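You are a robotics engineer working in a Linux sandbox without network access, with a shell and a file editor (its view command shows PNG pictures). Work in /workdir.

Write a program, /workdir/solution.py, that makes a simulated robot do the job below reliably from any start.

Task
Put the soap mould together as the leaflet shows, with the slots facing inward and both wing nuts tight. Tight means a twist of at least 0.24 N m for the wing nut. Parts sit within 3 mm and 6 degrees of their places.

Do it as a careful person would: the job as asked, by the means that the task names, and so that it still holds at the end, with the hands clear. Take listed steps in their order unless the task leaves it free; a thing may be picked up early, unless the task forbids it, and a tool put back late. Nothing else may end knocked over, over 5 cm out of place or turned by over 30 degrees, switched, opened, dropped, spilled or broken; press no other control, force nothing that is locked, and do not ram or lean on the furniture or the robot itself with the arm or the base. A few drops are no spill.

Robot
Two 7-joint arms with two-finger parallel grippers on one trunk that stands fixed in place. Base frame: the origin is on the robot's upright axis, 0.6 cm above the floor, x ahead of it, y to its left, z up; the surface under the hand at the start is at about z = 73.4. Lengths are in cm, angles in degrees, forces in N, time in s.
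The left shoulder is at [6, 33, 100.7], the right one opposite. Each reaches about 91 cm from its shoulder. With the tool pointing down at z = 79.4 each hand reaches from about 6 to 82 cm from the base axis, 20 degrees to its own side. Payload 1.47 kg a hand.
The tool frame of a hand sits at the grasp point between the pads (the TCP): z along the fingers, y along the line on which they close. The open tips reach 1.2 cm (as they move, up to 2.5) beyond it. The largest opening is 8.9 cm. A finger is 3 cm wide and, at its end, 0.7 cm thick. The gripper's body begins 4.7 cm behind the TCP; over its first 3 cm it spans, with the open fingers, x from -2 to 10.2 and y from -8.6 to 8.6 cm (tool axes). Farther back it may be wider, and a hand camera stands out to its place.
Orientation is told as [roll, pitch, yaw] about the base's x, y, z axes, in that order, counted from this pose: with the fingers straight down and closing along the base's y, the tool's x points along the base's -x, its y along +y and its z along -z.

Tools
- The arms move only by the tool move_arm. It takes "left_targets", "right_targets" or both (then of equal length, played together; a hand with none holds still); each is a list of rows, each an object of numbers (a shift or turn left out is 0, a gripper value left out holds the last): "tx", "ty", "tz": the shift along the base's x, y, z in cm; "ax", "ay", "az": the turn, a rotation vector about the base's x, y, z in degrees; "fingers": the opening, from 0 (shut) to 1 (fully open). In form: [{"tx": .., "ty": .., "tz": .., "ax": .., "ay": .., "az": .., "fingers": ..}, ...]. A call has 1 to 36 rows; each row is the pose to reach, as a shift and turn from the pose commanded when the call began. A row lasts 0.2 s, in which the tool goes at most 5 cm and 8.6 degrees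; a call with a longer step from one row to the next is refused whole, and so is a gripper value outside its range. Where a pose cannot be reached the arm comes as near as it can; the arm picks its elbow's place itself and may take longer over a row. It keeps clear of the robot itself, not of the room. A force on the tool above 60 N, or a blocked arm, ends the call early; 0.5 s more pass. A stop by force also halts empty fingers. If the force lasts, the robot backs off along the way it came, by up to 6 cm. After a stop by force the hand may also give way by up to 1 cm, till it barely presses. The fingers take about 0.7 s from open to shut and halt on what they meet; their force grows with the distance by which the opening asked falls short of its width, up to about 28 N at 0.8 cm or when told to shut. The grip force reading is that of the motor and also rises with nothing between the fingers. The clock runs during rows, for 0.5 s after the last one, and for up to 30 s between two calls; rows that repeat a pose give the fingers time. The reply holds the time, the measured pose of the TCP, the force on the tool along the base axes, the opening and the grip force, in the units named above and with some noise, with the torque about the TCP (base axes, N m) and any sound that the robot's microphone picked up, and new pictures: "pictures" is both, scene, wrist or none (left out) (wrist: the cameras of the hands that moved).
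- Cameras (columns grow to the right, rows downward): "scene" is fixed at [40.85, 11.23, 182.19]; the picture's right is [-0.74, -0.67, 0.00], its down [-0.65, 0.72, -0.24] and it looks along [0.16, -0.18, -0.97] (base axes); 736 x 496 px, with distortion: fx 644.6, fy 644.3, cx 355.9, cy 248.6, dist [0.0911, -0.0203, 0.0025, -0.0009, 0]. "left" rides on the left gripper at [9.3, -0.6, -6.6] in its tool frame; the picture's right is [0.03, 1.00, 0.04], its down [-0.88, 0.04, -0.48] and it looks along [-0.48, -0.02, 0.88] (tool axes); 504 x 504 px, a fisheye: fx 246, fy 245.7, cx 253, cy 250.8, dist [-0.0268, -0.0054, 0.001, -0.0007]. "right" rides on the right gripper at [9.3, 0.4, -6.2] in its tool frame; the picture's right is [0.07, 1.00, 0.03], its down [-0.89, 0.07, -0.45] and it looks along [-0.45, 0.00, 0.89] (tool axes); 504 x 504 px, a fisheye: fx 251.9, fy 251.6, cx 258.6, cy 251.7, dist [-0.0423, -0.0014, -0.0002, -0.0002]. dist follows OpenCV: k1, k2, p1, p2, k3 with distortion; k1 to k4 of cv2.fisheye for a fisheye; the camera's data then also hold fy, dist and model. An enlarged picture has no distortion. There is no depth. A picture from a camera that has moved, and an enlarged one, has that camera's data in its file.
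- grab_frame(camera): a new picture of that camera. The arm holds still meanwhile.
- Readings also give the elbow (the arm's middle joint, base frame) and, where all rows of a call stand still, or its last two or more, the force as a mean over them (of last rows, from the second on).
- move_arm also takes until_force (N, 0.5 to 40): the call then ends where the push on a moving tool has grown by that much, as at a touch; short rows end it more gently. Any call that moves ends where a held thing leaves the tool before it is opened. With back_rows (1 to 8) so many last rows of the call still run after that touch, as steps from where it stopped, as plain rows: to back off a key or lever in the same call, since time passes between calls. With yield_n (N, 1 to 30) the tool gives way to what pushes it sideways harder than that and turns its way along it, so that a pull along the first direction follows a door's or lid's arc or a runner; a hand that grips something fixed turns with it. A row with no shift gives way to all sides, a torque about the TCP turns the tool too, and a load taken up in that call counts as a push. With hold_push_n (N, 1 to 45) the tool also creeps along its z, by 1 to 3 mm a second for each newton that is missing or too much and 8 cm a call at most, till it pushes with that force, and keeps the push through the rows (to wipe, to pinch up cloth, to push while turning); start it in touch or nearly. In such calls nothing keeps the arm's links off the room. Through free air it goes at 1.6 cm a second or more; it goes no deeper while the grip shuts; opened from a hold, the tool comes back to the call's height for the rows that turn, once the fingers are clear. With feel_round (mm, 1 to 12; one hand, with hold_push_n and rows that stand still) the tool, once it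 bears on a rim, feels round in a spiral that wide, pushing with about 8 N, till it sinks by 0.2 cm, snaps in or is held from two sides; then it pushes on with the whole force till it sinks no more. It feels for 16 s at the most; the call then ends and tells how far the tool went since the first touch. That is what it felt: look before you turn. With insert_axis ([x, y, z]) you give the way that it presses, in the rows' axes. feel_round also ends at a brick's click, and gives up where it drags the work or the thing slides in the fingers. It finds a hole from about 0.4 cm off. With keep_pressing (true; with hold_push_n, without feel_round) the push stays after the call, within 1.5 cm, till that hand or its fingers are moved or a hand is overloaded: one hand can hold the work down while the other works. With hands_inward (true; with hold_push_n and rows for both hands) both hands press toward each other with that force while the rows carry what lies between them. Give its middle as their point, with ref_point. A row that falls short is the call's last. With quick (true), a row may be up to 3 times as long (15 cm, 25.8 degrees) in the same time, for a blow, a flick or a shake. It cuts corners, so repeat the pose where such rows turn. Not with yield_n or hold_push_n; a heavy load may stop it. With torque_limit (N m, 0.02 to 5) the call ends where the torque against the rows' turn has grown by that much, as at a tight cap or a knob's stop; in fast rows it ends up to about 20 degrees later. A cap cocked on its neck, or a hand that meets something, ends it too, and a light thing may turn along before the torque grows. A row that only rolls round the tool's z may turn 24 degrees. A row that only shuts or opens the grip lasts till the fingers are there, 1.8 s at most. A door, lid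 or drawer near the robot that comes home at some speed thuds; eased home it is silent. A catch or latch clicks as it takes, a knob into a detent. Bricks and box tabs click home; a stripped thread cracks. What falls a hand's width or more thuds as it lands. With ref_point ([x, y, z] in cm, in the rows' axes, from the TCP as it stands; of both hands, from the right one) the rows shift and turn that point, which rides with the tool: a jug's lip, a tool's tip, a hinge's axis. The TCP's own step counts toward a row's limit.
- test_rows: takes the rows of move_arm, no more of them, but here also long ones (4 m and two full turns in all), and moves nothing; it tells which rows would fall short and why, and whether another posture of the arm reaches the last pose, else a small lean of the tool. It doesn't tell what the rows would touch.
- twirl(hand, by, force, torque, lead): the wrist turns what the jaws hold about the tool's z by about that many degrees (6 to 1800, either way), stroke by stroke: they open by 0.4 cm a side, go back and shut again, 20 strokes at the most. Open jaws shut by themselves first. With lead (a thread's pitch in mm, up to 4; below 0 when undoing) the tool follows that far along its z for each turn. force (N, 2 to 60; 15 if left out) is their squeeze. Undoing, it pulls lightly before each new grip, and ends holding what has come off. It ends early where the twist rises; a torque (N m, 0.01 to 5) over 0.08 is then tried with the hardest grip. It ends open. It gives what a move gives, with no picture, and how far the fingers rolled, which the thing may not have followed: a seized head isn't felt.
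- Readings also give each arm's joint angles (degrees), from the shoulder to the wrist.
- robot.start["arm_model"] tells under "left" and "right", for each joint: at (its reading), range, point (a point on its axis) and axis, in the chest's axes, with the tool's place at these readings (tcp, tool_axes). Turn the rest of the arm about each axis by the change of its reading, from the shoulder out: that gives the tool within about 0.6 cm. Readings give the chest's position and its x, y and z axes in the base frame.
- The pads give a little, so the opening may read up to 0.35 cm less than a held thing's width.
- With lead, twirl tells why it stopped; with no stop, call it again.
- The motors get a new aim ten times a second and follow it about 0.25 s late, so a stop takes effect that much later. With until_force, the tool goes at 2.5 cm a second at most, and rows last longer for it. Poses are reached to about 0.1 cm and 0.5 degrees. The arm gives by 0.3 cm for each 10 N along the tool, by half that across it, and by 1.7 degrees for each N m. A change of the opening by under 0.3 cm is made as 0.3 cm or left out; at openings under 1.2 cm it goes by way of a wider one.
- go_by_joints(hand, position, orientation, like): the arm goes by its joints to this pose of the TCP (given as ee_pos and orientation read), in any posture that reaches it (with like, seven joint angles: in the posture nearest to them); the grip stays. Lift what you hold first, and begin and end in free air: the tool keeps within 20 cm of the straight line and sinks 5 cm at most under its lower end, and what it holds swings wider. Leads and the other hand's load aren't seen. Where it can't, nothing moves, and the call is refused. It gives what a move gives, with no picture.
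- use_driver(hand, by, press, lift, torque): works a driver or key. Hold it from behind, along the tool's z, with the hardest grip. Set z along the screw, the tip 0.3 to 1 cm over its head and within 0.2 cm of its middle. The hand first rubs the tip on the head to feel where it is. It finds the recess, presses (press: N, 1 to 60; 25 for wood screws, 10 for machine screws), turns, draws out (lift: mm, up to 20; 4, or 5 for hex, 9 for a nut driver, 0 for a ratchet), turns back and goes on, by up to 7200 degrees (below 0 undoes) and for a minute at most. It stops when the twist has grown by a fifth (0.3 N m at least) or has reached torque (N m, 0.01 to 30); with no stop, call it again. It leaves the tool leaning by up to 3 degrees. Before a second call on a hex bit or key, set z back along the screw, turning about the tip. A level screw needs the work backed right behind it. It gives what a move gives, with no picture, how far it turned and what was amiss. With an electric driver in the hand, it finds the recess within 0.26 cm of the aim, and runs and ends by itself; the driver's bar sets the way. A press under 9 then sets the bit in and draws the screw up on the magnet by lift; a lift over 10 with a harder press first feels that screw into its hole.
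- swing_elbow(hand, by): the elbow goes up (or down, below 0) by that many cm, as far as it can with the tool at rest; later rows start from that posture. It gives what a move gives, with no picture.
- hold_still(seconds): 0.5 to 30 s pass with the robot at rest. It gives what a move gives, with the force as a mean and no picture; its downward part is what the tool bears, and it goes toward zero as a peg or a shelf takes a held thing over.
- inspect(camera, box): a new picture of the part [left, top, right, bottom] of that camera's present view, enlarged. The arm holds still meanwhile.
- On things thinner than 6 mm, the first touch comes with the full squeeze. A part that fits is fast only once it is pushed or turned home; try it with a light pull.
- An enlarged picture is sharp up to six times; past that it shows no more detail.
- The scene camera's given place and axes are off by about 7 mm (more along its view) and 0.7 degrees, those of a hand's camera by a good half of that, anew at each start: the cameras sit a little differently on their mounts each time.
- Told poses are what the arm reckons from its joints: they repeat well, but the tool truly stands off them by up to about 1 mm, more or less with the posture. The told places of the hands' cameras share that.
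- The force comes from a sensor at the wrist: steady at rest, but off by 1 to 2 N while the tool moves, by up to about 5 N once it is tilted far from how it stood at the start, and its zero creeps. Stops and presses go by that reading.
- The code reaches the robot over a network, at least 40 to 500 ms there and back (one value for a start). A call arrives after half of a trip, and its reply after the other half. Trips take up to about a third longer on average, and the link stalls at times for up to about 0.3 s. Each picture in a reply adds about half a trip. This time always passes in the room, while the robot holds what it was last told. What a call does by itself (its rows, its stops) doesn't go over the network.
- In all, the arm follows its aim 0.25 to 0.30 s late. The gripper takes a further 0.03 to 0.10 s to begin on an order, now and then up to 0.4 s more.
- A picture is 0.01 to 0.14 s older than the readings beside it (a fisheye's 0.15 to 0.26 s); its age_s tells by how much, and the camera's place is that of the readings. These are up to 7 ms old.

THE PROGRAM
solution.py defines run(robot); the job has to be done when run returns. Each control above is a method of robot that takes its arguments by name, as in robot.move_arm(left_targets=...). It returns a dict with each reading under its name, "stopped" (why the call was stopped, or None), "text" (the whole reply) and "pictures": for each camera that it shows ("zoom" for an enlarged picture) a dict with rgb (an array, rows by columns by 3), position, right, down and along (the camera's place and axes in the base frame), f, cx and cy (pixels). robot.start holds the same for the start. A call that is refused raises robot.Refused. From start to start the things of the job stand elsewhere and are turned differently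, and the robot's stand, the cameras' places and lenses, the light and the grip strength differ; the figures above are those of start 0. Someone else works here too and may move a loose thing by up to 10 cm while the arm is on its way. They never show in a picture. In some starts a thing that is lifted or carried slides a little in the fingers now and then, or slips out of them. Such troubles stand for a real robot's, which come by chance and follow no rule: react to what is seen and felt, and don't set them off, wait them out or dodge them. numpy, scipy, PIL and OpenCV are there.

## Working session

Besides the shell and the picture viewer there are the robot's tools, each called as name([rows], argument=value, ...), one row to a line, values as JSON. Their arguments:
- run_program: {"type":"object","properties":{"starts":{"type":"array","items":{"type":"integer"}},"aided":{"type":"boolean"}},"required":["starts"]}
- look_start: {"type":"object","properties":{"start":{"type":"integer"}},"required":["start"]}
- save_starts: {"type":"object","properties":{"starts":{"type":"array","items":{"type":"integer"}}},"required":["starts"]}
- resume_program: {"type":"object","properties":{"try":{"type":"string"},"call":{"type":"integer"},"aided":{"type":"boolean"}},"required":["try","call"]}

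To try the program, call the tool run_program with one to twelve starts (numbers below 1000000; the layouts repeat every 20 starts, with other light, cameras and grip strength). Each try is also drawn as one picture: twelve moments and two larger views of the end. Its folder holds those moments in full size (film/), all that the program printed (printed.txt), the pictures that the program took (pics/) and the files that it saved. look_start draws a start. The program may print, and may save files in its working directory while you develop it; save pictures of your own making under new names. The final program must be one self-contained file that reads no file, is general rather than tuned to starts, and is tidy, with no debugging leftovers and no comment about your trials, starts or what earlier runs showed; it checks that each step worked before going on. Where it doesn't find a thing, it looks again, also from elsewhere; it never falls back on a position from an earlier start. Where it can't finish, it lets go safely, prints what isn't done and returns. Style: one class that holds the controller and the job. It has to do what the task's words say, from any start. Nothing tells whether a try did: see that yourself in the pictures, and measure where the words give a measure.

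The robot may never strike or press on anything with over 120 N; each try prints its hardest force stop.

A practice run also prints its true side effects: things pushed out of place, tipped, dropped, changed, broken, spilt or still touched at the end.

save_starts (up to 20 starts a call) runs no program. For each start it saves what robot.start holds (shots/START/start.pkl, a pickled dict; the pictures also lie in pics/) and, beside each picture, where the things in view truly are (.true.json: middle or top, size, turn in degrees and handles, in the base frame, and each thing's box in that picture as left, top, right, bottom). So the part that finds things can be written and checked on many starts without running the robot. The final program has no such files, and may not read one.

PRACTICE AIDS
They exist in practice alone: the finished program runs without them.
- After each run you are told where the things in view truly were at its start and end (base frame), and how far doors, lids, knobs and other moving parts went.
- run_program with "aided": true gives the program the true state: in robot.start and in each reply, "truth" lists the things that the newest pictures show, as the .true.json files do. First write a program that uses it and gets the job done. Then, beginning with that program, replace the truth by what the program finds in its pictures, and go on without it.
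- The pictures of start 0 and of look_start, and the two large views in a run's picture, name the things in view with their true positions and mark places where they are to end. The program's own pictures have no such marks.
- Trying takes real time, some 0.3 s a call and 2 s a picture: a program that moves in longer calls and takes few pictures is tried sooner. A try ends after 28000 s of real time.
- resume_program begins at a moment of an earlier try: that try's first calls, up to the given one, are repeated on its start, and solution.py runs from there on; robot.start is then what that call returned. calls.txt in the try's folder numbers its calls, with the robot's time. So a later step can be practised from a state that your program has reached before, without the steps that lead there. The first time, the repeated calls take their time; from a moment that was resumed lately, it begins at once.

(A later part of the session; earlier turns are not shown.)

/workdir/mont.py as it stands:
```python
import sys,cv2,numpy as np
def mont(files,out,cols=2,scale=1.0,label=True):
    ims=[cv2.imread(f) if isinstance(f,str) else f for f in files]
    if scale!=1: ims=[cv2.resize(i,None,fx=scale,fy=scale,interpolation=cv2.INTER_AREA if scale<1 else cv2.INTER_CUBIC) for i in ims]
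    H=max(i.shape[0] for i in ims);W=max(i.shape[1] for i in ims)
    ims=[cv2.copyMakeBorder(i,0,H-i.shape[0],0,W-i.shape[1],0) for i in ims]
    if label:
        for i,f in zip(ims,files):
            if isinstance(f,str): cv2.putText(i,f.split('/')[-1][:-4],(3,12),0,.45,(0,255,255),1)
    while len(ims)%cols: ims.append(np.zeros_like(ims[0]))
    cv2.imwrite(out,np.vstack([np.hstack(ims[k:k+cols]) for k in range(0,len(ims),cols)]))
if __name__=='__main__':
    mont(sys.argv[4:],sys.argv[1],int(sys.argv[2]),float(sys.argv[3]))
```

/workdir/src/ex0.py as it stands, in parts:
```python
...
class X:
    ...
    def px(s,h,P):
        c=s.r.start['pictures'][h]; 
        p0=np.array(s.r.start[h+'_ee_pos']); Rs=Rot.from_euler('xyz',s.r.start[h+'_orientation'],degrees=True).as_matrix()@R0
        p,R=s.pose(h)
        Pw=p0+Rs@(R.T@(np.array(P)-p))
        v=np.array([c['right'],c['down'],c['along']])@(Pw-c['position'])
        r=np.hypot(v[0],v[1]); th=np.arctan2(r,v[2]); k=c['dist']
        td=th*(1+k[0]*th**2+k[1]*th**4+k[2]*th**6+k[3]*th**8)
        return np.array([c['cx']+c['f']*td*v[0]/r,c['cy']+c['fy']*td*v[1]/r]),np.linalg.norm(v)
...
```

View /workdir/v/a.png

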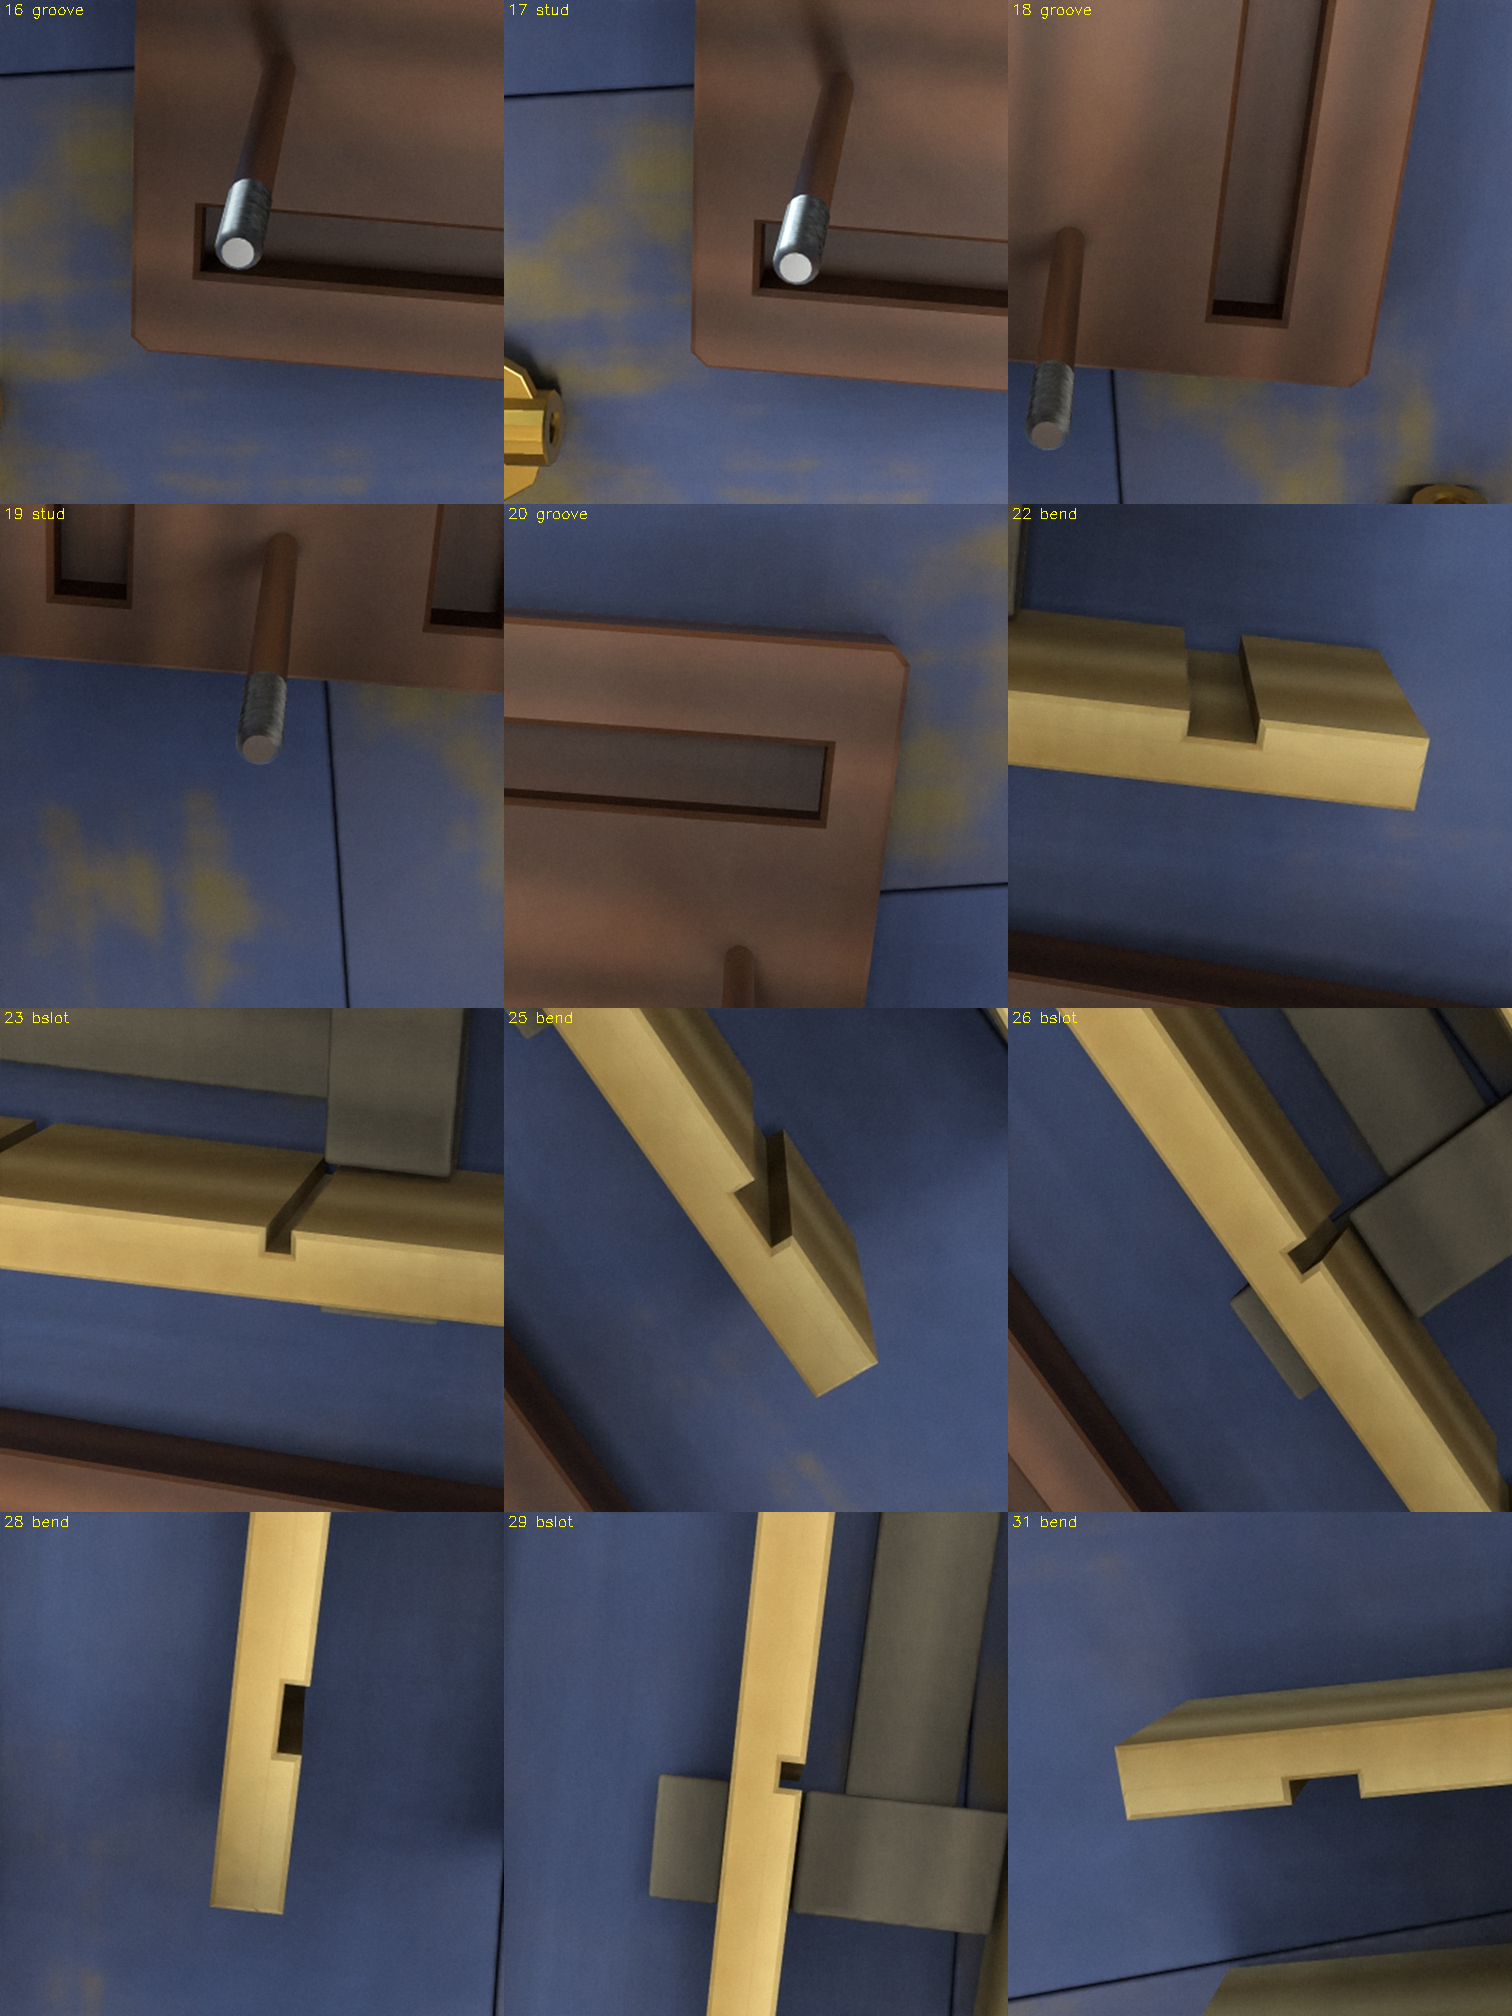

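```bash
cd /workdir; cat > src/a_geom.py <<'E'
import cv2
import numpy as np
from scipy.ndimage import gaussian_filter1d
from scipy.spatial import ConvexHull
from scipy.spatial.transform import Rotation

X, Y, Z = np.eye(3)


# ---------------------------------------------------------------- poses

def turn(axis, degrees):
    """Rotation matrix about a unit axis."""
    return Rotation.from_rotvec(np.asarray(axis, float) * degrees, degrees=True).as_matrix()


def pose(position=(0, 0, 0), rotation=np.eye(3)):
    """4 x 4 pose."""
    matrix = np.eye(4)
    matrix[:3, :3], matrix[:3, 3] = rotation, position
    return matrix


def inverse(frame):
    return pose(-frame[:3, :3].T @ frame[:3, 3], frame[:3, :3].T)


def carry(frame, points):
    """Points of a frame in its parent's axes."""
    return np.asarray(points, float) @ frame[:3, :3].T + frame[:3, 3]


def shifted(frame, shift):
    """The pose, shifted along the parent's axes."""
    return pose(frame[:3, 3] + shift, frame[:3, :3])


def nudged(frame, step):
    """The pose after a small step (shift in cm, rotation vector in radians) in its own axes."""
    return frame @ pose(step[:3], Rotation.from_rotvec(step[3:]).as_matrix())


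def rotvec(rotation):
    return Rotation.from_matrix(rotation).as_rotvec(degrees=True)


def gap(one, other):
    """Distance (cm) and angle (degrees) between two poses."""
    return (np.linalg.norm(one[:3, 3] - other[:3, 3]),
            np.linalg.norm(rotvec(one[:3, :3].T @ other[:3, :3])))


def unit(vector):
    vector = np.asarray(vector, float)
    return vector / np.maximum(np.linalg.norm(vector, axis=-1, keepdims=True), 1e-12)


def heading(vector):
    return np.degrees(np.arctan2(vector[1], vector[0]))


# ---------------------------------------------------------------- shapes

def block(xs, ys, zs, top=0.0, corner=0.0, foot=0.0):
    """Corner points of a box, with chamfers round its top, down its corners and round its foot."""
    points = []
    for z, inset in ((zs[0], foot), (zs[0] + foot, 0), (zs[1] - top, 0), (zs[1], top)):
        for x, sx in ((min(xs), 1), (max(xs), -1)):
            for y, sy in ((min(ys), 1), (max(ys), -1)):
                points += [(x + sx * (inset + corner), y + sy * inset, z),
                           (x + sx * inset, y + sy * (inset + corner), z)]
    return np.array(points, float)


def lathe(profile, x=0.0, y=0.0, sides=16, phase=0.0):
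    """Corner points of an upright body of revolution from (radius, height) pairs."""
    angles = (np.arange(sides) + phase) * 2 * np.pi / sides
    return np.array([(x + r * np.cos(a), y + r * np.sin(a), z) for r, z in profile for a in angles])


def both(half):
    return -half, half


class Shape:
    """A union of convex pieces, with points along its edges and over its surface."""

    STEP = 0.06

    def __init__(self, pieces, rings=()):
        self.pieces = [np.asarray(piece, float) for piece in pieces]
        self.corners = np.vstack(self.pieces)
        self.low, self.high = self.corners.min(0), self.corners.max(0)
        self.middle = (self.low + self.high) / 2
        self.radius = np.linalg.norm(self.high - self.low) / 2
        hulls = [ConvexHull(piece) for piece in self.pieces]
        self.planes = [np.unique(hull.equations.round(5), axis=0) for hull in hulls]
        rows = [row for k, hull in enumerate(hulls) for row in self._edge_rows(k, hull)]
        rows = np.vstack(rows)
        rows = rows[self._is_crease(rows[:, :3], rows[:, 3:6], rows[:, 6:9])]
        self.origin = rows[:, 12:]
        rows = np.vstack([rows[:, :12]] + [self._ring_rows(*ring) for ring in rings])
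        self.points, self.tangents = rows[:, :3], rows[:, 3:6]
        self.normals = rows[:, 6:12].reshape(-1, 2, 3)
        self.smooth = (self.normals[:, 0] * self.normals[:, 1]).sum(1) > 0.85
        self.rank = np.arange(len(rows)) * 0.6180339887 % 1

    def _edge_rows(self, index, hull):
        edges = {}
        for face, corners in enumerate(hull.simplices):
            for k, other in enumerate(hull.neighbors[face]):
                normals = hull.equations[[face, other], :3]
                if normals[0] @ normals[1] < 0.9999:
                    edges[tuple(sorted(np.delete(corners, k)))] = normals.ravel()
        for (i, j), normals in edges.items():
            a, b = hull.points[i], hull.points[j]
            count = max(1, int(np.linalg.norm(b - a) / self.STEP))
            along = (np.arange(count)[:, None] + 0.5) / count
            yield np.hstack([a + along * (b - a), np.tile(np.r_[unit(b - a), normals, index, i, j], (count, 1)), along])

    def _ring_rows(self, radius, height, facing):
        angles = np.arange(0, 2 * np.pi, self.STEP / radius)
        cos, sin, one = np.cos(angles), np.sin(angles), np.ones_like(angles)
        return np.c_[radius * cos, radius * sin, height * one, -sin, cos, 0 * one,
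                     0 * one, 0 * one, facing * one, -cos, -sin, 0 * one]

    def _is_crease(self, points, tangents, normals):
        """False for edge points that lie inside the union or on a flat seam of it."""
        across = np.cross(tangents, normals)
        filled = sum(self.depth(points + 0.01 * (np.cos(a) * normals + np.sin(a) * across)) > -1e-4
                     for a in (np.arange(36) + 0.5) * np.pi / 18)
        return (filled != 18) & (filled < 35)

    def depth(self, points):
        """How far points lie inside (above 0) or, roughly, outside (below 0)."""
        return -np.min([(points @ p[:, :3].T + p[:, 3]).max(1) for p in self.planes], axis=0)

    def hides(self, points, eye, margin=-0.012):
        """Whether the shape, grown by the margin, lies between each point and the eye."""
        hidden = np.zeros(len(points), bool)
        rays = eye - points
        reach = np.clip(((self.middle - points) * rays).sum(1) / (rays * rays).sum(1), 0, 1)
        near = np.flatnonzero(np.linalg.norm(points + reach[:, None] * rays - self.middle, axis=1) < self.radius + 1)
        for planes in self.planes:
            start = points[near] @ planes[:, :3].T + planes[:, 3] - margin
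            rate = rays[near] @ planes[:, :3].T
            rate[np.abs(rate) < 1e-9] = 1e-9
            cross = -start / rate
            hit = np.where(rate < 0, cross, 0).max(1).clip(0) < np.where(rate > 0, cross, 1).min(1).clip(None, 1)
            hidden[near[hit]] = True
            near = near[~hit]
        return hidden


class Body:
    """A shape at a pose and a scale."""

    def __init__(self, kind, shape, frame, scale=1.0):
        self.kind, self.shape, self.frame, self.scale = kind, shape, frame, scale

    def at(self, frame):
        return Body(self.kind, self.shape, frame, self.scale)

    def world(self, points):
        return carry(self.frame, np.asarray(points, float) * self.scale)

    def local(self, points):
        return carry(inverse(self.frame), points) / self.scale

    @property
    def middle(self):
        return self.world(self.shape.middle)

    def hides(self, points, eye, margin=-0.012):
        return self.shape.hides(self.local(points), self.local(eye), margin)
E
cat > src/b_view.py <<'E'


# ---------------------------------------------------------------- pictures

class View:
    """A picture with its camera's told pose and the correction of that camera's mount."""

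    def __init__(self, picture, mount, blinds=()):
        u, _, vt = np.linalg.svd(np.c_[picture["right"], picture["down"], picture["along"]])
        self.told = pose(picture["position"], u @ vt)
        self.mount = mount
        self.slack = np.zeros(6)
        self.blinds = list(blinds)
        self.rgb = np.asarray(picture["rgb"])
        self.size = np.array(self.rgb.shape[1::-1])
        self.focal = np.array([picture["f"], picture.get("fy", picture["f"])])
        self.centre = np.array([picture["cx"], picture["cy"]])
        self.model, self.dist = picture.get("model"), picture.get("dist")
        self.tones = np.log(cv2.GaussianBlur(self.rgb.astype(np.float32), (0, 0), 0.7) + 25)

    @property
    def frame(self):
        return nudged(self.told, self.mount + self.slack)

    def project(self, points, frame=None):
        """Pixels of points in the base frame."""
        x, y, z = carry(inverse(self.frame if frame is None else frame), points).T
        if self.model == "fisheye":
            radius = np.maximum(np.hypot(x, y), 1e-9)
            angle = np.arctan2(radius, z)
            gain = np.minimum(angle, 1.3) * np.polyval(np.r_[self.dist[::-1], 1], np.minimum(angle, 1.3) ** 2) / radius
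            x, y = x * gain, y * gain
        else:
            z = np.maximum(z, 1e-3)
            x, y = x / z, y / z
            if self.model == "radial":
                k1, k2, p1, p2, k3 = self.dist
                r2 = np.minimum(x * x + y * y, 1.0)
                gain = 1 + r2 * (k1 + r2 * (k2 + r2 * k3))
                x, y = (x * gain + 2 * p1 * x * y + p2 * (r2 + 2 * x * x),
                        y * gain + p1 * (r2 + 2 * y * y) + 2 * p2 * x * y)
        return np.stack([x, y], -1) * self.focal + self.centre

    def shows(self, pixels, border=4):
        inside = np.all((pixels > border) & (pixels < self.size - 1 - border), axis=-1)
        if self.model == "fisheye":
            inside &= np.linalg.norm(pixels - self.centre, axis=-1) < 0.48 * self.size[0]
        return inside

    def sample(self, image, pixels):
        pixels = np.clip(pixels, -1e4, 1e4).astype(np.float32)
        return cv2.remap(image, pixels[..., 0], pixels[..., 1], cv2.INTER_LINEAR, borderMode=cv2.BORDER_REPLICATE)

    def outline(self, body, others=(), spacing=6.0):
        """Indices of the body's edge points that this picture shows, about so many pixels apart."""
        shape, eye = body.shape, self.frame[:3, 3]
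        pixels = self.project(body.world(shape.points))
        length = np.linalg.norm(self.project(body.world(shape.points + Shape.STEP * shape.tangents)) - pixels, axis=1)
        facing = (shape.normals * (body.local(eye) - shape.points)[:, None]).sum(2) > 0
        drawn = np.where(shape.smooth, facing[:, 0] != facing[:, 1], facing.any(1))
        index = np.flatnonzero(drawn & self.shows(pixels) & (shape.rank < length / spacing))
        index = index[~shape.hides(shape.points[index], body.local(eye))]
        for other, margin in [(o, -0.012) for o in others] + [(b, 0.15) for b in self.blinds]:
            if other is not body and len(index):
                index = index[~other.hides(body.world(shape.points[index]), eye, margin)]
        return index

    def edges_near(self, body, index, reach):
        """For edge points: their pixels, normals, and the offsets and strengths of picture edges along these."""
        points = body.shape.points[index]
        pixels = self.project(body.world(points))
        along = unit(self.project(body.world(points + 0.01 * body.shape.tangents[index])) - pixels)
        normals = along[:, ::-1] * [1, -1]
        offsets = np.arange(-np.ceil(reach) - 2, np.ceil(reach) + 3)
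        line = pixels[:, None] + offsets[None, :, None] * normals[:, None]
        profiles = np.array([self.sample(self.tones, line + k * along[:, None]) for k in (-3, -1.5, 0, 1.5, 3)])
        slopes = gaussian_filter1d(profiles, 0.7, axis=2, order=1, mode="nearest")
        drift = np.linalg.norm(slopes[0] + slopes[1] - slopes[3] - slopes[4], axis=2) / 4
        slope = np.linalg.norm(slopes.mean(0), axis=2)
        before, here, after = slope[:, :-2], slope[:, 1:-1], slope[:, 2:]
        peaks = np.where((here >= before) & (here > after), here - 0.5 * drift[:, 1:-1], 0).clip(0)
        places = offsets[1:-1] + np.clip(0.5 * (before - after) / np.minimum(before - 2 * here + after, -1e-9), -0.5, 0.5)
        best = np.argsort(-peaks, axis=1)[:, :6]
        peaks = np.take_along_axis(peaks, best, 1)
        return pixels, normals, np.take_along_axis(places, best, 1), peaks ** 2 / (peaks ** 2 + 0.05 ** 2)

    def pixels_per_cm(self, point):
        eye = self.frame[:3, 3]
        side = unit(np.cross(point - eye, self.frame[:3, 1]))
        return np.linalg.norm(np.diff(self.project(np.array([point, point + 0.1 * side])), axis=0)) / 0.1


class Match:
    """The picture edges found near one body's edges in one view."""

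    def __init__(self, view, body, others, reach, spacing):
        self.view, self.body = view, body
        self.index = view.outline(body, others, spacing)
        if len(self.index):
            self.pixels, self.normals, self.places, self.strengths = view.edges_near(body, self.index, reach)

    def residuals(self, sigma):
        """Per edge point: how far off the likely picture edge it is (pixels), its weight, and the gradient."""
        points = self.body.world(self.body.shape.points[self.index])
        frame = self.view.frame
        probes = self.view.project((points + np.vstack([np.zeros(3), 1e-3 * np.eye(3)])[:, None]).reshape(-1, 3), frame)
        probes = ((probes.reshape(4, -1, 2) - self.pixels) * self.normals).sum(2)
        errors = probes[0][:, None] - self.places
        votes = self.strengths * np.exp(-0.5 * (errors / sigma) ** 2)
        total = votes.sum(1)
        self.support = votes.max(1)
        return points, (votes * errors).sum(1) / (total + 1e-9), total / (total + 0.3), (probes[1:] - probes[0]).T / 1e-3
E
cat > src/d_models0.py <<'E'
DIM=dict(
 base=dict(L=16.5,W=5.75,H=1.8,c=0.06,cc=0.25,gy=3.35,gw=0.65,gl=15.25,gd=0.8,gc=0.1,sx=14.2,sh=9.8,sr=0.3,st=1.8),
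 board=dict(L=15.2,T=0.6,H=5.9,c=0.08,sd=0.4,ex=12.0,ew=0.55,dx=5.9,dw=0.2),
 end=dict(T=0.5,W=3.1,H=5.0,c=0.08),
 divider=dict(T=0.15,W=3.1,H=5.0,tw=1.8,th=6.8),
 yoke=dict(T=1.1,L=5.1,H=2.4,b=1.2,f=4.2,f2=5.0,ft=1.05,c=0.1,cc=0.15,r1=0.35,r2=0.47),
 nut=dict(r=0.78,h=1.0,c=0.08,t=0.15,x0=0.55,z0=0.25,x1=1.05,z1=0.35,x2=1.9,z2=1.3,z3=2.05,x4=1.25,z4=2.2,x5=0.55,z5=1.0),
 drack=dict(L=10,W=4.5,H=2.4,c=0.1,cc=0.2),
 brack=dict(x=7.0,w=1.0,W=5.0,H=2.4,y=2.8,g=0.65,sw=1.5,sh=0.8,c=0.08),
)
def pieces(kind,**d):
    from types import SimpleNamespace
    d=SimpleNamespace(**d); rings=[]
    if kind=='base':
        P=[block(both(d.L),both(d.W),(0,d.H-d.gd),corner=d.cc)]
        P+=[block(both(d.L-0.3),both(d.gy-d.gw),(0.5,d.H),top=d.gc)]
        for s in (-1,1):
            P+=[block(both(d.L),(s*(d.gy+d.gw),s*d.W),(0.5,d.H),top=d.gc,corner=d.cc),block((s*d.gl,s*d.L),both(d.W),(0.5,d.H),top=d.gc,corner=d.cc)]
            P+=[lathe([(d.sr,d.sh-d.st),(d.sr,d.sh-0.1),(d.sr-0.1,d.sh)],s*d.sx),lathe([(0.26,1),(0.26,d.sh-d.st)],s*d.sx)]
    if kind=='board':
        P=[block(both(d.L),(-d.T,d.T-d.sd),(0,d.H),top=d.c)]
        xs=[-d.L,-d.ex-d.ew,-d.ex+d.ew,-d.dx-d.dw,-d.dx+d.dw,-d.dw]; xs+=[-x for x in xs[::-1]]
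        P+=[block(xs[k:k+2],both(d.T),(0,d.H),top=d.c) for k in range(0,12,2)]
    if kind=='end': P=[block(both(d.T),both(d.W),(0,d.H),top=d.c)]
    if kind=='divider': P=[block(both(d.T),both(d.W),(0,d.H)),block(both(d.T),both(d.tw),(1,d.th))]
    if kind=='yoke':
        P=[block(both(d.T),both(d.L),(d.b,d.H),top=d.c,corner=d.cc)]+[block(both(d.ft),(s*d.f,s*d.f2),(0,d.b+0.1)) for s in (-1,1)]
        rings=[(d.r2,d.H,1),(d.r1,d.H-(d.r2-d.r1),1)][:1]
    if kind=='nut':
        P=[lathe([(d.r-d.c,0),(d.r,d.c),(d.r,d.h-d.c),(d.r-d.c,d.h)],phase=0.5)]
        w=[(d.x0,d.z0),(d.x1,d.z1),(d.x2,d.z2),(d.x2,d.z3),(d.x4,d.z4),(d.x5,d.z5)]
        P+=[np.array([(s*x,y,z) for x,z in w for y in both(d.t)]) for s in (-1,1)]
        rings=[(0.33,0,-1),(0.33,d.h,1)]
    if kind=='drack': P=[block(both(d.L),both(d.W),(0,d.H),top=d.c,corner=d.cc)]
    if kind=='brack':
        P=[block(both(d.x),both(d.sw),(0,d.sh))]
        for s in (-1,1):
            xs=(s*(d.x-d.w),s*(d.x+d.w))
            P+=[block(xs,both(d.W),(0,d.sh))]+[block(xs,ys,(0,d.H),top=d.c) for ys in ((-d.W,-d.y-d.g),both(d.y-d.g),(d.y+d.g,d.W))]
    return P,rings
E
cat > dev0.py <<'E'
import pickle,sys,copy
for f in ('a_geom','b_view','d_models0'): exec(open(f'/workdir/src/{f}.py').read())
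from mont import mont
np.set_printoptions(precision=3,suppress=True,linewidth=160)
def overlay(view,bodies,z=1,sp=5):
    im=cv2.resize(view.rgb[...,::-1].copy(),None,fx=z,fy=z,interpolation=cv2.INTER_CUBIC)
    for b in bodies:
        i=view.outline(b,bodies,sp)
        for u in view.project(b.world(b.shape.points[i])):
            x,y=np.round((u+.5)*z-.5).astype(int); im[y,x]=(0,255,0)
    return im
def devfit(views,bodies,free,dims={},mounts=(),sigmas=(8,5,3,2,1.3,1,.8,.7),slack=None,verbose=True):
    # free: {id(body): mask}; dims {kind:[names]}
    for sg in sigmas:
        M=[m for v in views for b in bodies if id(b) in free for m in [Match(v,b,bodies,2.5*sg+2,5)] if len(m.index)]
        cols={};n=0
        for b in bodies:
            if id(b) in free: cols[id(b)]=n;n+=6
        for m in mounts: cols[id(m)]=n;n+=6
        if slack:
            for v in views: cols[id(v)]=n;n+=6
        dP={}
        for k,names in dims.items():
            sh=[b for b in bodies if b.kind==k][0].shape
            for nm in names:
                cols[k,nm]=n;n+=1
                d=dict(DIM[k]);d[nm]+=1e-3;P,_=pieces(k,**d)
                dv=np.vstack([(p-q)/1e-3 for p,q in zip(P,sh.pieces)]);off=np.r_[0,np.cumsum([len(p) for p in P])]
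                o=sh.origin;a=off[o[:,0].astype(int)]
                D=np.zeros_like(sh.points);D[:len(o)]=dv[a+o[:,1].astype(int)]*(1-o[:,3:])+dv[a+o[:,2].astype(int)]*o[:,3:]
                dP[k,nm]=D
        for it in range(6):
            H=np.eye(n)*1e-3;g=np.zeros(n)
            for m in M:
                P,r,w,G=m.residuals(sg);J=np.zeros((len(r),n));b=m.body
                Gl=G@b.frame[:3,:3];Pl=carry(inverse(b.frame),P)
                J[:,cols[id(b)]:][:,:6]=np.c_[Gl,np.cross(Pl,Gl)]*free[id(b)]
                F=m.view.frame;Gc=G@F[:3,:3];Jc=-np.c_[Gc,np.cross(carry(inverse(F),P),Gc)]
                if id(m.view.mount) in cols: J[:,cols[id(m.view.mount)]:][:,:6]=Jc
                if slack: J[:,cols[id(m.view)]:][:,:6]=Jc
                for (k,nm),D in dP.items():
                    if k==b.kind: J[:,cols[k,nm]]=(Gl*D[m.index]).sum(1)*b.scale
                w=w/(sg*sg*4);H+=J.T@(J*w[:,None]);g+=J.T@(w*r)
            for m in mounts:
                c=cols[id(m)];pw=1/np.array([.4]*3+[.008]*3)**2;H[c:c+6,c:c+6]+=np.diag(pw);g[c:c+6]+=pw*m
            if slack:
                for v in views:
                    c=cols[id(v)];pw=1/np.array([slack]*3+[slack/40]*3)**2;H[c:c+6,c:c+6]+=np.diag(pw);g[c:c+6]+=pw*v.slack
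            for key in dP: H[cols[key],cols[key]]+=30
            s=-np.linalg.solve(H,g)*1.3
            for b in bodies:
                if id(b) in free: b.frame=nudged(b.frame,s[cols[id(b)]:][:6])
            for m in mounts: m+=s[cols[id(m)]:][:6]
            if slack:
                for v in views: v.slack+=s[cols[id(v)]:][:6]
            for (k,nm),D in dP.items():
                DIM[k][nm]+=s[cols[k,nm]];[b for b in bodies if b.kind==k][0].shape.points+=D*s[cols[k,nm]]
        sup=np.mean(np.concatenate([m.support for m in M]))
        for k in dims:
            sh=Shape(*pieces(k,**DIM[k]))
            for b in bodies:
                if b.kind==k:b.shape=sh
    if verbose:
        print('support',round(sup,3))
        for b in bodies:
            if id(b) in free: print(b.kind,b.frame[:3,3],Rotation.from_matrix(b.frame[:3,:3]).as_euler('xyz',degrees=True))
        for m in mounts: print('mount',m[:3],np.degrees(m[3:]))
        for k,names in dims.items(): print(k,{n:round(float(DIM[k][n]),3) for n in names})
    return sup
def mk(kind,p,yaw,R=np.eye(3)): return Body(kind,Shape(*pieces(kind,**DIM[kind])),pose(p,turn(Z,yaw)@R),0.994)
ALL=np.ones(6);FLAT=np.array([1,1,1,0,0,1.])
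E
cat > t1.py <<'E'
from dev0 import *
import time
S=pickle.load(open('runs/004_start0/shots.pkl','rb'))
mt={'left':np.zeros(6),'right':np.zeros(6)}
V=[View(s,mt[s['hand']]) for s in S]
base=mk('base',(53,-5.7,73.4),-105)
vs=[v for v,s in zip(V,S) if s['tag']=='base']
t=time.time()
devfit(vs,[base],{id(base):FLAT},mounts=list(mt.values()),sigmas=(8,5,3,2))
print(time.time()-t)
vs=[v for v,s in zip(V,S) if s['tag'] in('base','baseend','groove','stud')]
dims={'base':['L','W','H','gy','gw','gl','gd','sx','sh']}
devfit(vs,[base],{id(base):FLAT},dims,mounts=list(mt.values()),sigmas=(4,3,2,1.5,1,1))
devfit(vs,[base],{id(base):FLAT},dims,mounts=list(mt.values()),sigmas=(2,1.5,1,.7),slack=.03)
for v in vs: print(v.slack[:3],np.degrees(v.slack[3:]))
mont([overlay(V[i],[base]) for i in (0,4,1,9,16,20)],'v/a.png',3)
pickle.dump((mt,DIM,base.frame,[v.slack for v in V]),open('t1.pkl','wb'))
E
python3 t1.py
```

```text
support 0.822
base [52.927 -5.748 73.544] [   0.       0.    -104.959]
mount [0.356 0.119 0.152] [-0.516  0.255 -0.162]
mount [ 0.08   0.028 -0.424] [-0.282 -0.387 -0.535]
0.6494755744934082
support 0.61
base [52.909 -5.746 73.583] [   0.       0.    -104.919]
mount [ 0.241  0.416 -0.044] [-0.148  0.459 -0.164]
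mount [-0.063  0.032 -0.636] [-0.315 -0.264 -0.492]
base {'L': 16.524, 'W': 5.758, 'H': 2.057, 'gy': 3.349, 'gw': 0.657, 'gl': 15.244, 'gd': 0.795, 'sx': 13.97, 'sh': 9.691}
support 0.637
base [52.936 -5.753 73.528] [   0.       0.    -105.027]
mount [0.235 0.265 0.091] [-0.309  0.441 -0.073]
mount [-0.02   0.048 -0.512] [-0.249 -0.283 -0.453]
base {'L': 16.474, 'W': 5.744, 'H': 2.048, 'gy': 3.343, 'gw': 0.656, 'gl': 15.225, 'gd': 0.794, 'sx': 13.956, 'sh': 9.661}
[-0.024 -0.001 -0.02 ] [ 0.004 -0.033  0.002]
[ 0.013 -0.054  0.005] [ 0.064  0.024 -0.028]
[ 0.02   0.063 -0.008] [-0.055  0.021  0.015]
[-0.01  -0.011  0.019] [ 0.029 -0.021  0.015]
[-0.006 -0.004 -0.035] [ 0.019 -0.007  0.003]
[-0.014 -0.015  0.034] [ 0.022 -0.015  0.037]
[ 0.1   -0.028 -0.007] [0.018 0.081 0.104]
[-0.024 -0.    -0.001] [ 0.009 -0.032  0.017]
[-0.033  0.06   0.027] [-0.067 -0.035 -0.044]
[-0.003 -0.02   0.012] [ 0.027 -0.011 -0.05 ]
[ 0.03   0.003 -0.006] [-0.009  0.045 -0.014]
[-0.007  0.009  0.001] [-0.016 -0.009  0.002]
[0.022 0.013 0.002] [-0.014  0.02  -0.033]
[-0.01   0.025  0.003] [-0.04  -0.014 -0.058]
[-0.024  0.064 -0.016] [-0.064 -0.028 -0.027]
[-0.027 -0.007 -0.02 ] [ 0.    -0.025 -0.021]
[ 0.043 -0.004  0.003] [-0.049  0.11  -0.017]
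[ 0.023 -0.01  -0.007] [ 0.041 -0.044 -0.017]
[-0.032 -0.023 -0.005] [ 0.01  -0.028  0.032]
[-0.026 -0.03   0.024] [ 0.019 -0.03   0.017]
[ 0.017 -0.016 -0.008] [ 0.038 -0.004  0.049]
[-0.028 -0.013 -0.001] [0.012 0.032 0.011]
[-0.011  0.013  0.036] [-0.024 -0.016  0.006]
[ 0.002 -0.026 -0.008] [ 0.035  0.015 -0.02 ]
[ 0.003  0.002 -0.012] [ 0.006 -0.008 -0.007]
[-0.01  -0.032 -0.036] [ 0.047 -0.007 -0.005]
[0.016 0.02  0.018] [-0.025  0.022 -0.002]
[0.001 0.025 0.003] [-0.042 -0.003  0.026]
```

View /workdir/v/a.png

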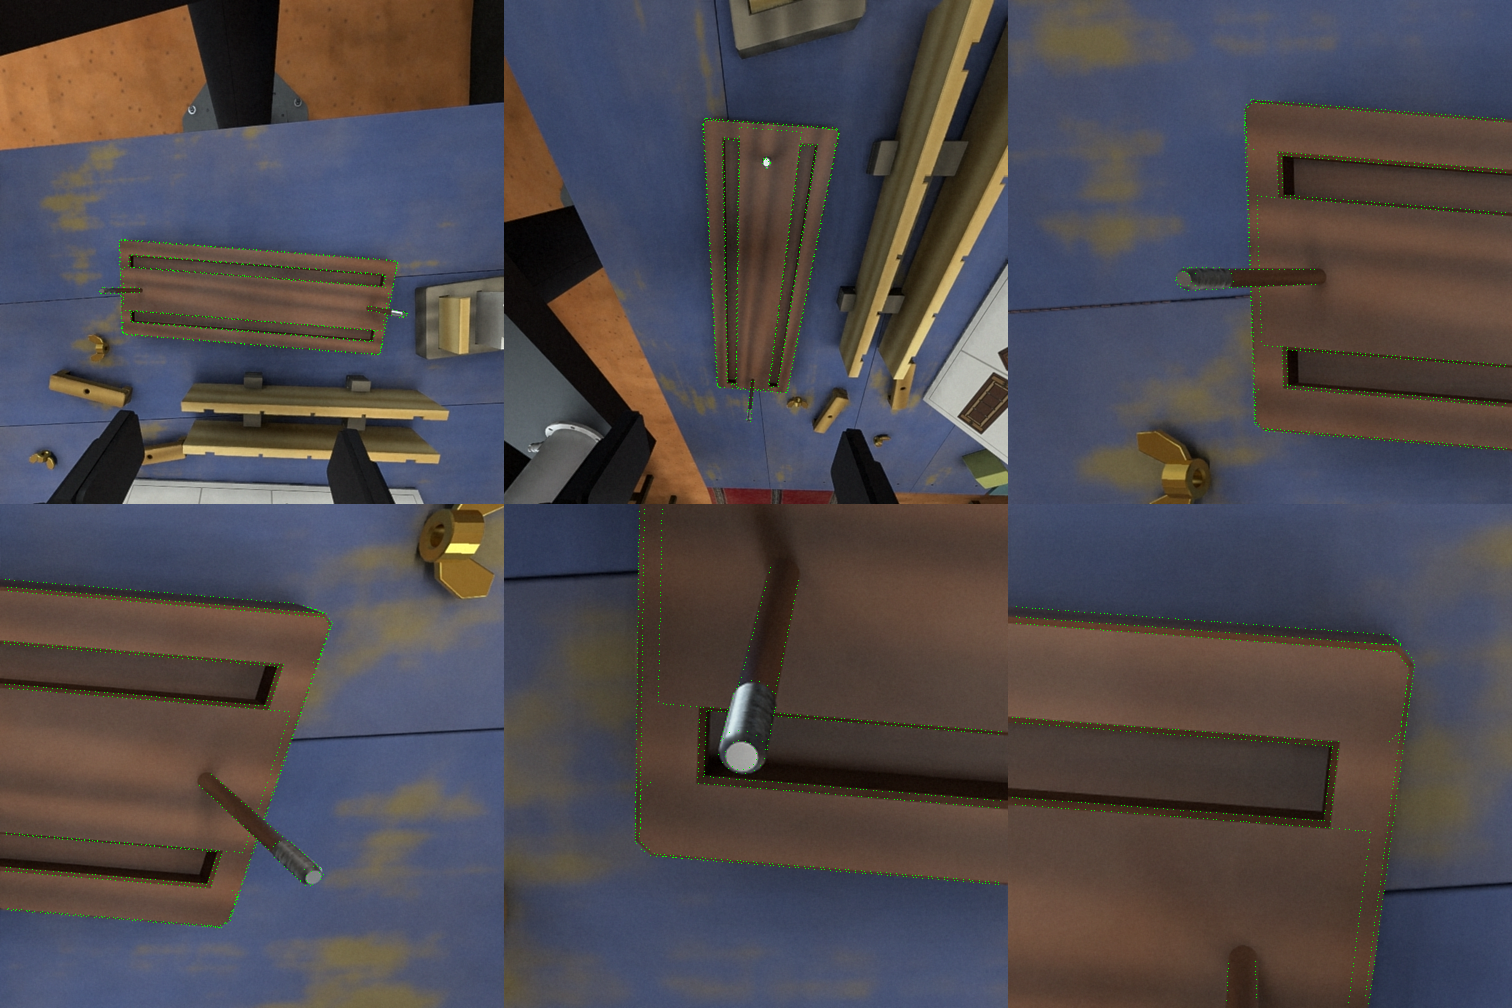

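```bash
cd /workdir; sed -i 's/(np.arange(36) + 0.5) \* np.pi \/ 18/(np.arange(36) + 0.25) * np.pi \/ 18/; s/hull.equations.round(5)/hull.equations.round(7)/' src/a_geom.py
cat > t2.py <<'E'
from dev0 import *
S=pickle.load(open('runs/004_start0/shots.pkl','rb'))
for i in range(0,16,2): print(S[i]['position']-S[i+1]['position'],(S[i]['along']-S[i+1]['along'])*57.3,S[i]['age_s'])
mt,D,bf,_=pickle.load(open('t1.pkl','rb'));DIM.update(D)
V=[View(s,mt[s['hand']]) for s in S]
base=mk('base',(53,-5.7,73.4),-105);base.frame=bf
vs=[v for v,s in zip(V,S) if s['tag'] in('baseend','groove','stud')]
dims={'base':['L','W','H','gy','gw','gl','gd','sx','sh','gc','cc','sr','st']}
devfit(vs,[base],{id(base):FLAT},dims,mounts=[mt['right']],sigmas=(3,2,1.5,1,1,.7))
devfit(vs,[base],{id(base):FLAT},dims,mounts=[mt['right']],sigmas=(2,1.5,1,.7),slack=.03)
for v in vs: print(v.slack[:3],np.degrees(v.slack[3:]))
b1=mk('board',(66.4,-1.3,74.2),-102);b2=mk('board',(71.9,-2.5,74.2),-102);rk=mk('brack',(69.1,-1.9,73.4),-102)
for b in(b1,b2,rk): b.frame[2,3]+=.1
vs=[v for v,s in zip(V,S) if s['tag'] in('board','bend','bslot')]
B=[b1,b2,rk]
devfit(vs,B,{id(b):FLAT for b in B},sigmas=(8,5,3,2))
dims={'board':['L','T','H','sd','ex','ew','dx','dw'],'brack':['x','w','W','H','y','sw','sh']}
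devfit(vs,B,{id(b1):ALL,id(b2):ALL,id(rk):FLAT},dims,sigmas=(8,6,4,3,2,1.5),slack=.02)
dims['board'].append('c')
devfit(vs,B,{id(b1):ALL,id(b2):ALL,id(rk):FLAT},dims,sigmas=(2,1.5,1,1,.7),slack=.02)
mont([overlay(V[i],B) for i in (22,23,24,26,27,29)],'v/a.png',3)
pickle.dump((mt,DIM,base.frame),open('t2.pkl','wb'))
E
python3 t2.py
```

```text
[ 0.    0.04 -0.04] [-0.126 -0.017 -0.023] 0.196
[ 0.    0.   -0.01] [-0.011 -0.017  0.006] 0.194
[ 0.02 -0.02 -0.01] [-0.063  0.006  0.006] 0.196
[0. 0. 0.] [ 0.006  0.011 -0.006] 0.198
[ 0.01 -0.02 -0.02] [-0.017  0.006  0.011] 0.202
[0.   0.02 0.01] [0.011 0.034 0.011] 0.171
[ 0.   -0.01  0.01] [ 0.017 -0.006  0.   ] 0.171
[0. 0. 0.] [0.006 0.006 0.006] 0.195
support 0.492
base [52.933 -5.722 73.529] [   0.       0.    -105.074]
mount [ 0.051  0.122 -0.631] [-0.161 -0.456 -0.429]
base {'L': 16.521, 'W': 5.75, 'H': 2.016, 'gy': 3.343, 'gw': 0.646, 'gl': 15.261, 'gd': -0.0, 'sx': 14.001, 'sh': 9.803, 'gc': -0.001, 'cc': 0.316, 'sr': 0.282, 'st': 1.809}
support 0.76
base [52.977 -5.687 73.535] [   0.      0.   -105.06]
mount [-0.026  0.062 -0.591] [-0.226 -0.286 -0.432]
base {'L': 16.561, 'W': 5.747, 'H': 1.974, 'gy': 3.292, 'gw': 0.694, 'gl': 15.297, 'gd': 0.002, 'sx': 14.04, 'sh': 9.693, 'gc': -0.0, 'cc': 0.306, 'sr': 0.297, 'st': 1.752}
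[ 0.011 -0.036  0.011] [ 0.042  0.024 -0.036]
[-0.012 -0.007  0.048] [-0.014 -0.001 -0.015]
[ 0.009 -0.005  0.05 ] [ 0.011 -0.008  0.053]
[-0.017 -0.002  0.014] [ 0.004 -0.002  0.002]
[-0.002 -0.029  0.019] [ 0.016  0.002 -0.026]
[-0.035  0.04  -0.038] [-0.028 -0.029 -0.012]
[0.01  0.024 0.014] [-0.031 -0.006 -0.067]
[-0.022  0.022  0.013] [-0.003 -0.029 -0.064]
[ 0.055  0.018 -0.067] [-0.058  0.104 -0.012]
[ 0.011  0.005 -0.056] [ 0.02  -0.012 -0.006]
[-0.012 -0.004  0.04 ] [-0.008 -0.026  0.046]
[-0.015 -0.008  0.028] [ 0.001 -0.009  0.055]
[ 0.025  0.002 -0.02 ] [ 0.04  -0.006  0.061]
[-0.005 -0.019 -0.058] [ 0.005 -0.004  0.018]
support 0.615
board [66.388 -1.308 74.335] [   0.       0.    -101.918]
board [71.822 -2.577 74.211] [   0.      0.   -101.76]
brack [69.479 -2.176 73.65 ] [   0.       0.    -105.086]
support 0.721
board [66.396 -1.358 74.359] [  -0.024    0.062 -102.044]
board [71.846 -2.5   74.34 ] [   0.714   -0.233 -102.17 ]
brack [69.12  -1.878 74.427] [   0.      0.   -102.02]
board {'L': 15.185, 'T': 0.603, 'H': 5.834, 'sd': 0.391, 'ex': 11.928, 'ew': 0.555, 'dx': 5.783, 'dw': 0.208}
brack {'x': 7.043, 'w': 1.242, 'W': 5.051, 'H': 1.192, 'y': 2.803, 'sw': 1.184, 'sh': -0.496}
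support 0.64
board [66.388 -1.342 74.324] [  -0.05     0.06  -102.035]
board [71.842 -2.495 74.307] [   0.458    0.007 -102.085]
brack [69.122 -1.859 74.656] [   0.       0.    -102.057]
board {'L': 15.207, 'T': 0.606, 'H': 5.817, 'sd': 0.392, 'ex': 11.951, 'ew': 0.555, 'dx': 5.785, 'dw': 0.206, 'c': 0.092}
brack {'x': 7.058, 'w': 1.264, 'W': 5.06, 'H': 0.931, 'y': 2.813, 'sw': 1.194, 'sh': 0.0}
```

View /workdir/v/a.png

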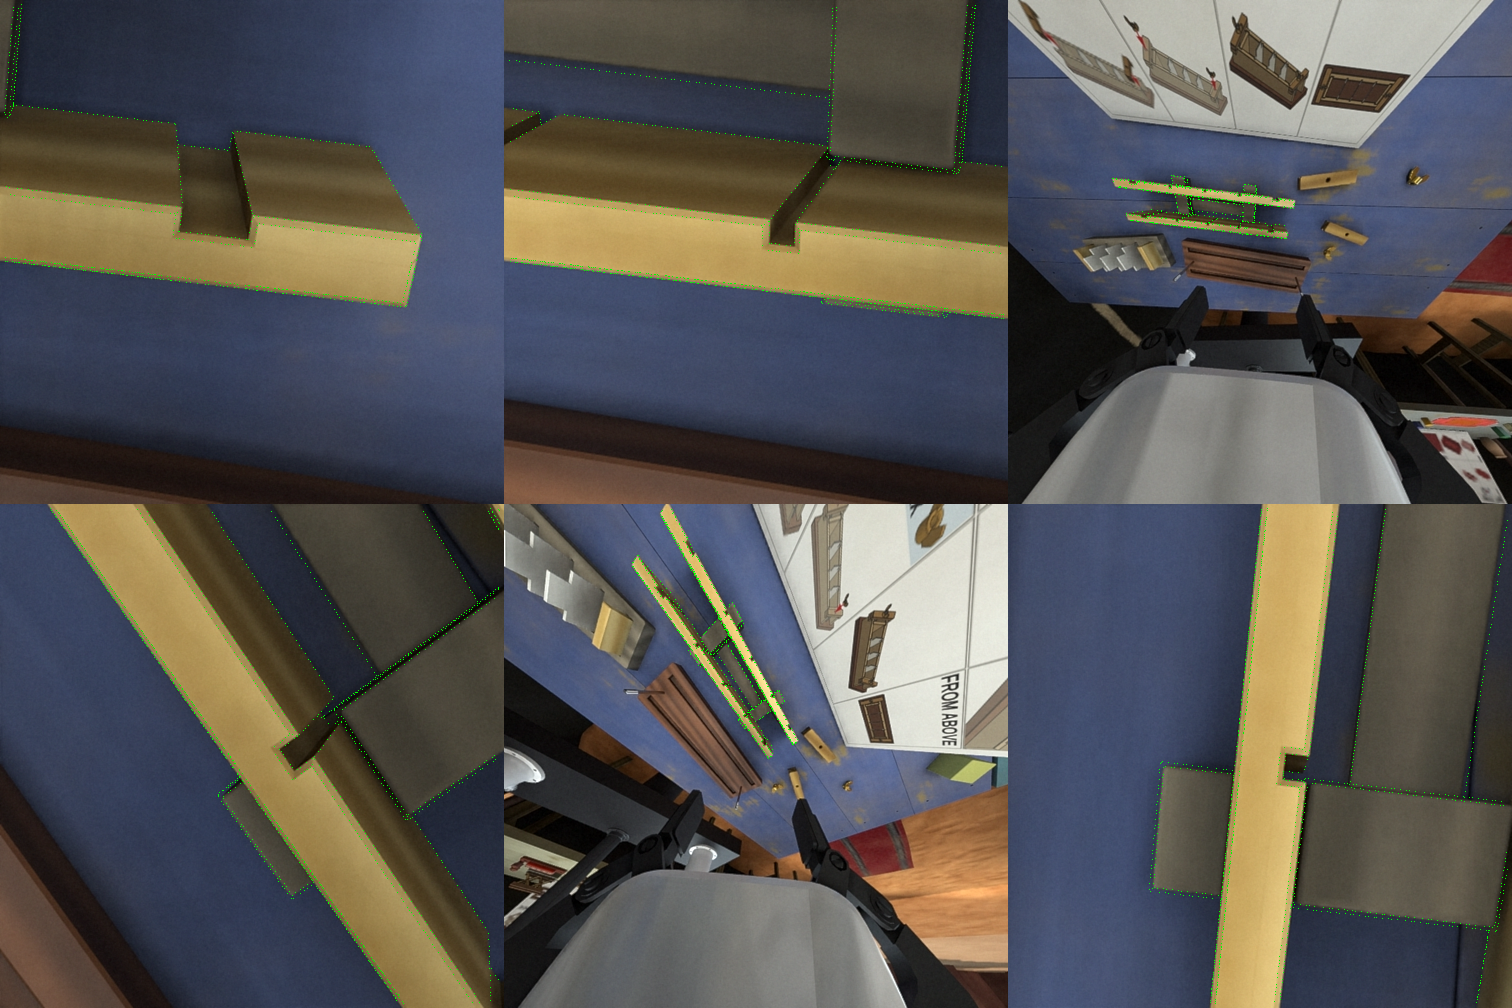

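```bash
cd /workdir; cat > t3.py <<'E'
from dev0 import *
S=pickle.load(open('runs/004_start0/shots.pkl','rb'))
mt,_,_,_=pickle.load(open('t1.pkl','rb'))
V=[View(s,mt[s['hand']]) for s in S]
print([(i,s['tag']) for i,s in enumerate(S) if i>33])
def fing(w):
    tip=1.2+5.5*(np.sqrt(1-((w/2-0.9)/5.5)**2)-0.7643)
    return [block(both(1.5),(s*w/2,s*(w/2+.4)),(tip-3.7,tip)) for s in(-1,1)]
ims=[]
for i in (34,35,36):
    b=Body('f',Shape(fing(S[i]['opening'])),pose(S[i]['tcp'],S[i]['R']))
    v=V[i]; v.rgb=(255*(v.rgb/255.)**.45).astype(np.uint8)
    ims.append(overlay(v,[b]))
y=mk('yoke',(60.8,-30,73.5),154)
vs=[v for v,s in zip(V,S) if s['tag']=='yoke']
devfit(vs,[y],{id(y):FLAT},sigmas=(8,5,3,2))
devfit(vs,[y],{id(y):FLAT},{'yoke':['T','L','b','f','f2','ft','cc']},sigmas=(5,3,2,1.5,1,.8),slack=.03)
ims+=[overlay(v,[y]) for v in vs]
vs=[v for v,s in zip(V,S) if s['tag']=='nut']
R=turn(X,90)
n=mk('nut',np.array([55.5,-27.7,74.3])-turn(Z,-12)@R@[0,0,1.1],-12,R)
devfit(vs,[n],{id(n):ALL},sigmas=(14,10,8,5,3))
devfit(vs,[n],{id(n):ALL},{'nut':['r','h','x0','z0','x1','z1','x2','z2','z3','x4','z4','x5','z5']},sigmas=(10,8,6,5,3,2,1.5,1),slack=.03)
ims+=[overlay(v,[n]) for v in vs]
mont(ims,'v/a.png',3)
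E
python3 t3.py
```

```text
[(34, 'fingers'), (35, 'fingers'), (36, 'fingers'), (37, 'yoke'), (38, 'nut'), (39, 'yoke'), (40, 'nut'), (41, 'yoke'), (42, 'nut'), (43, 'base'), (44, 'base'), (45, 'base'), (46, 'base'), (47, 'base'), (48, 'base')]
support 0.742
yoke [ 60.762 -29.966  73.479] [  0.     0.   154.34]
support 0.754
yoke [ 60.775 -29.949  73.458] [  0.      0.    154.403]
yoke {'T': 1.095, 'L': 5.069, 'b': 1.306, 'f': 4.048, 'f2': 5.021, 'ft': 1.083, 'cc': 0.2}
support 0.637
nut [ 55.754 -26.649  74.229] [ 89.191  -1.555 -11.239]
support 0.584
nut [ 55.794 -26.594  74.25 ] [ 90.315   0.616 -11.932]
nut {'r': 0.794, 'h': 1.041, 'x0': 0.539, 'z0': 0.288, 'x1': 1.27, 'z1': 0.551, 'x2': 1.804, 'z2': 1.354, 'z3': 2.195, 'x4': 1.113, 'z4': 2.19, 'x5': 0.552, 'z5': 1.078}
```

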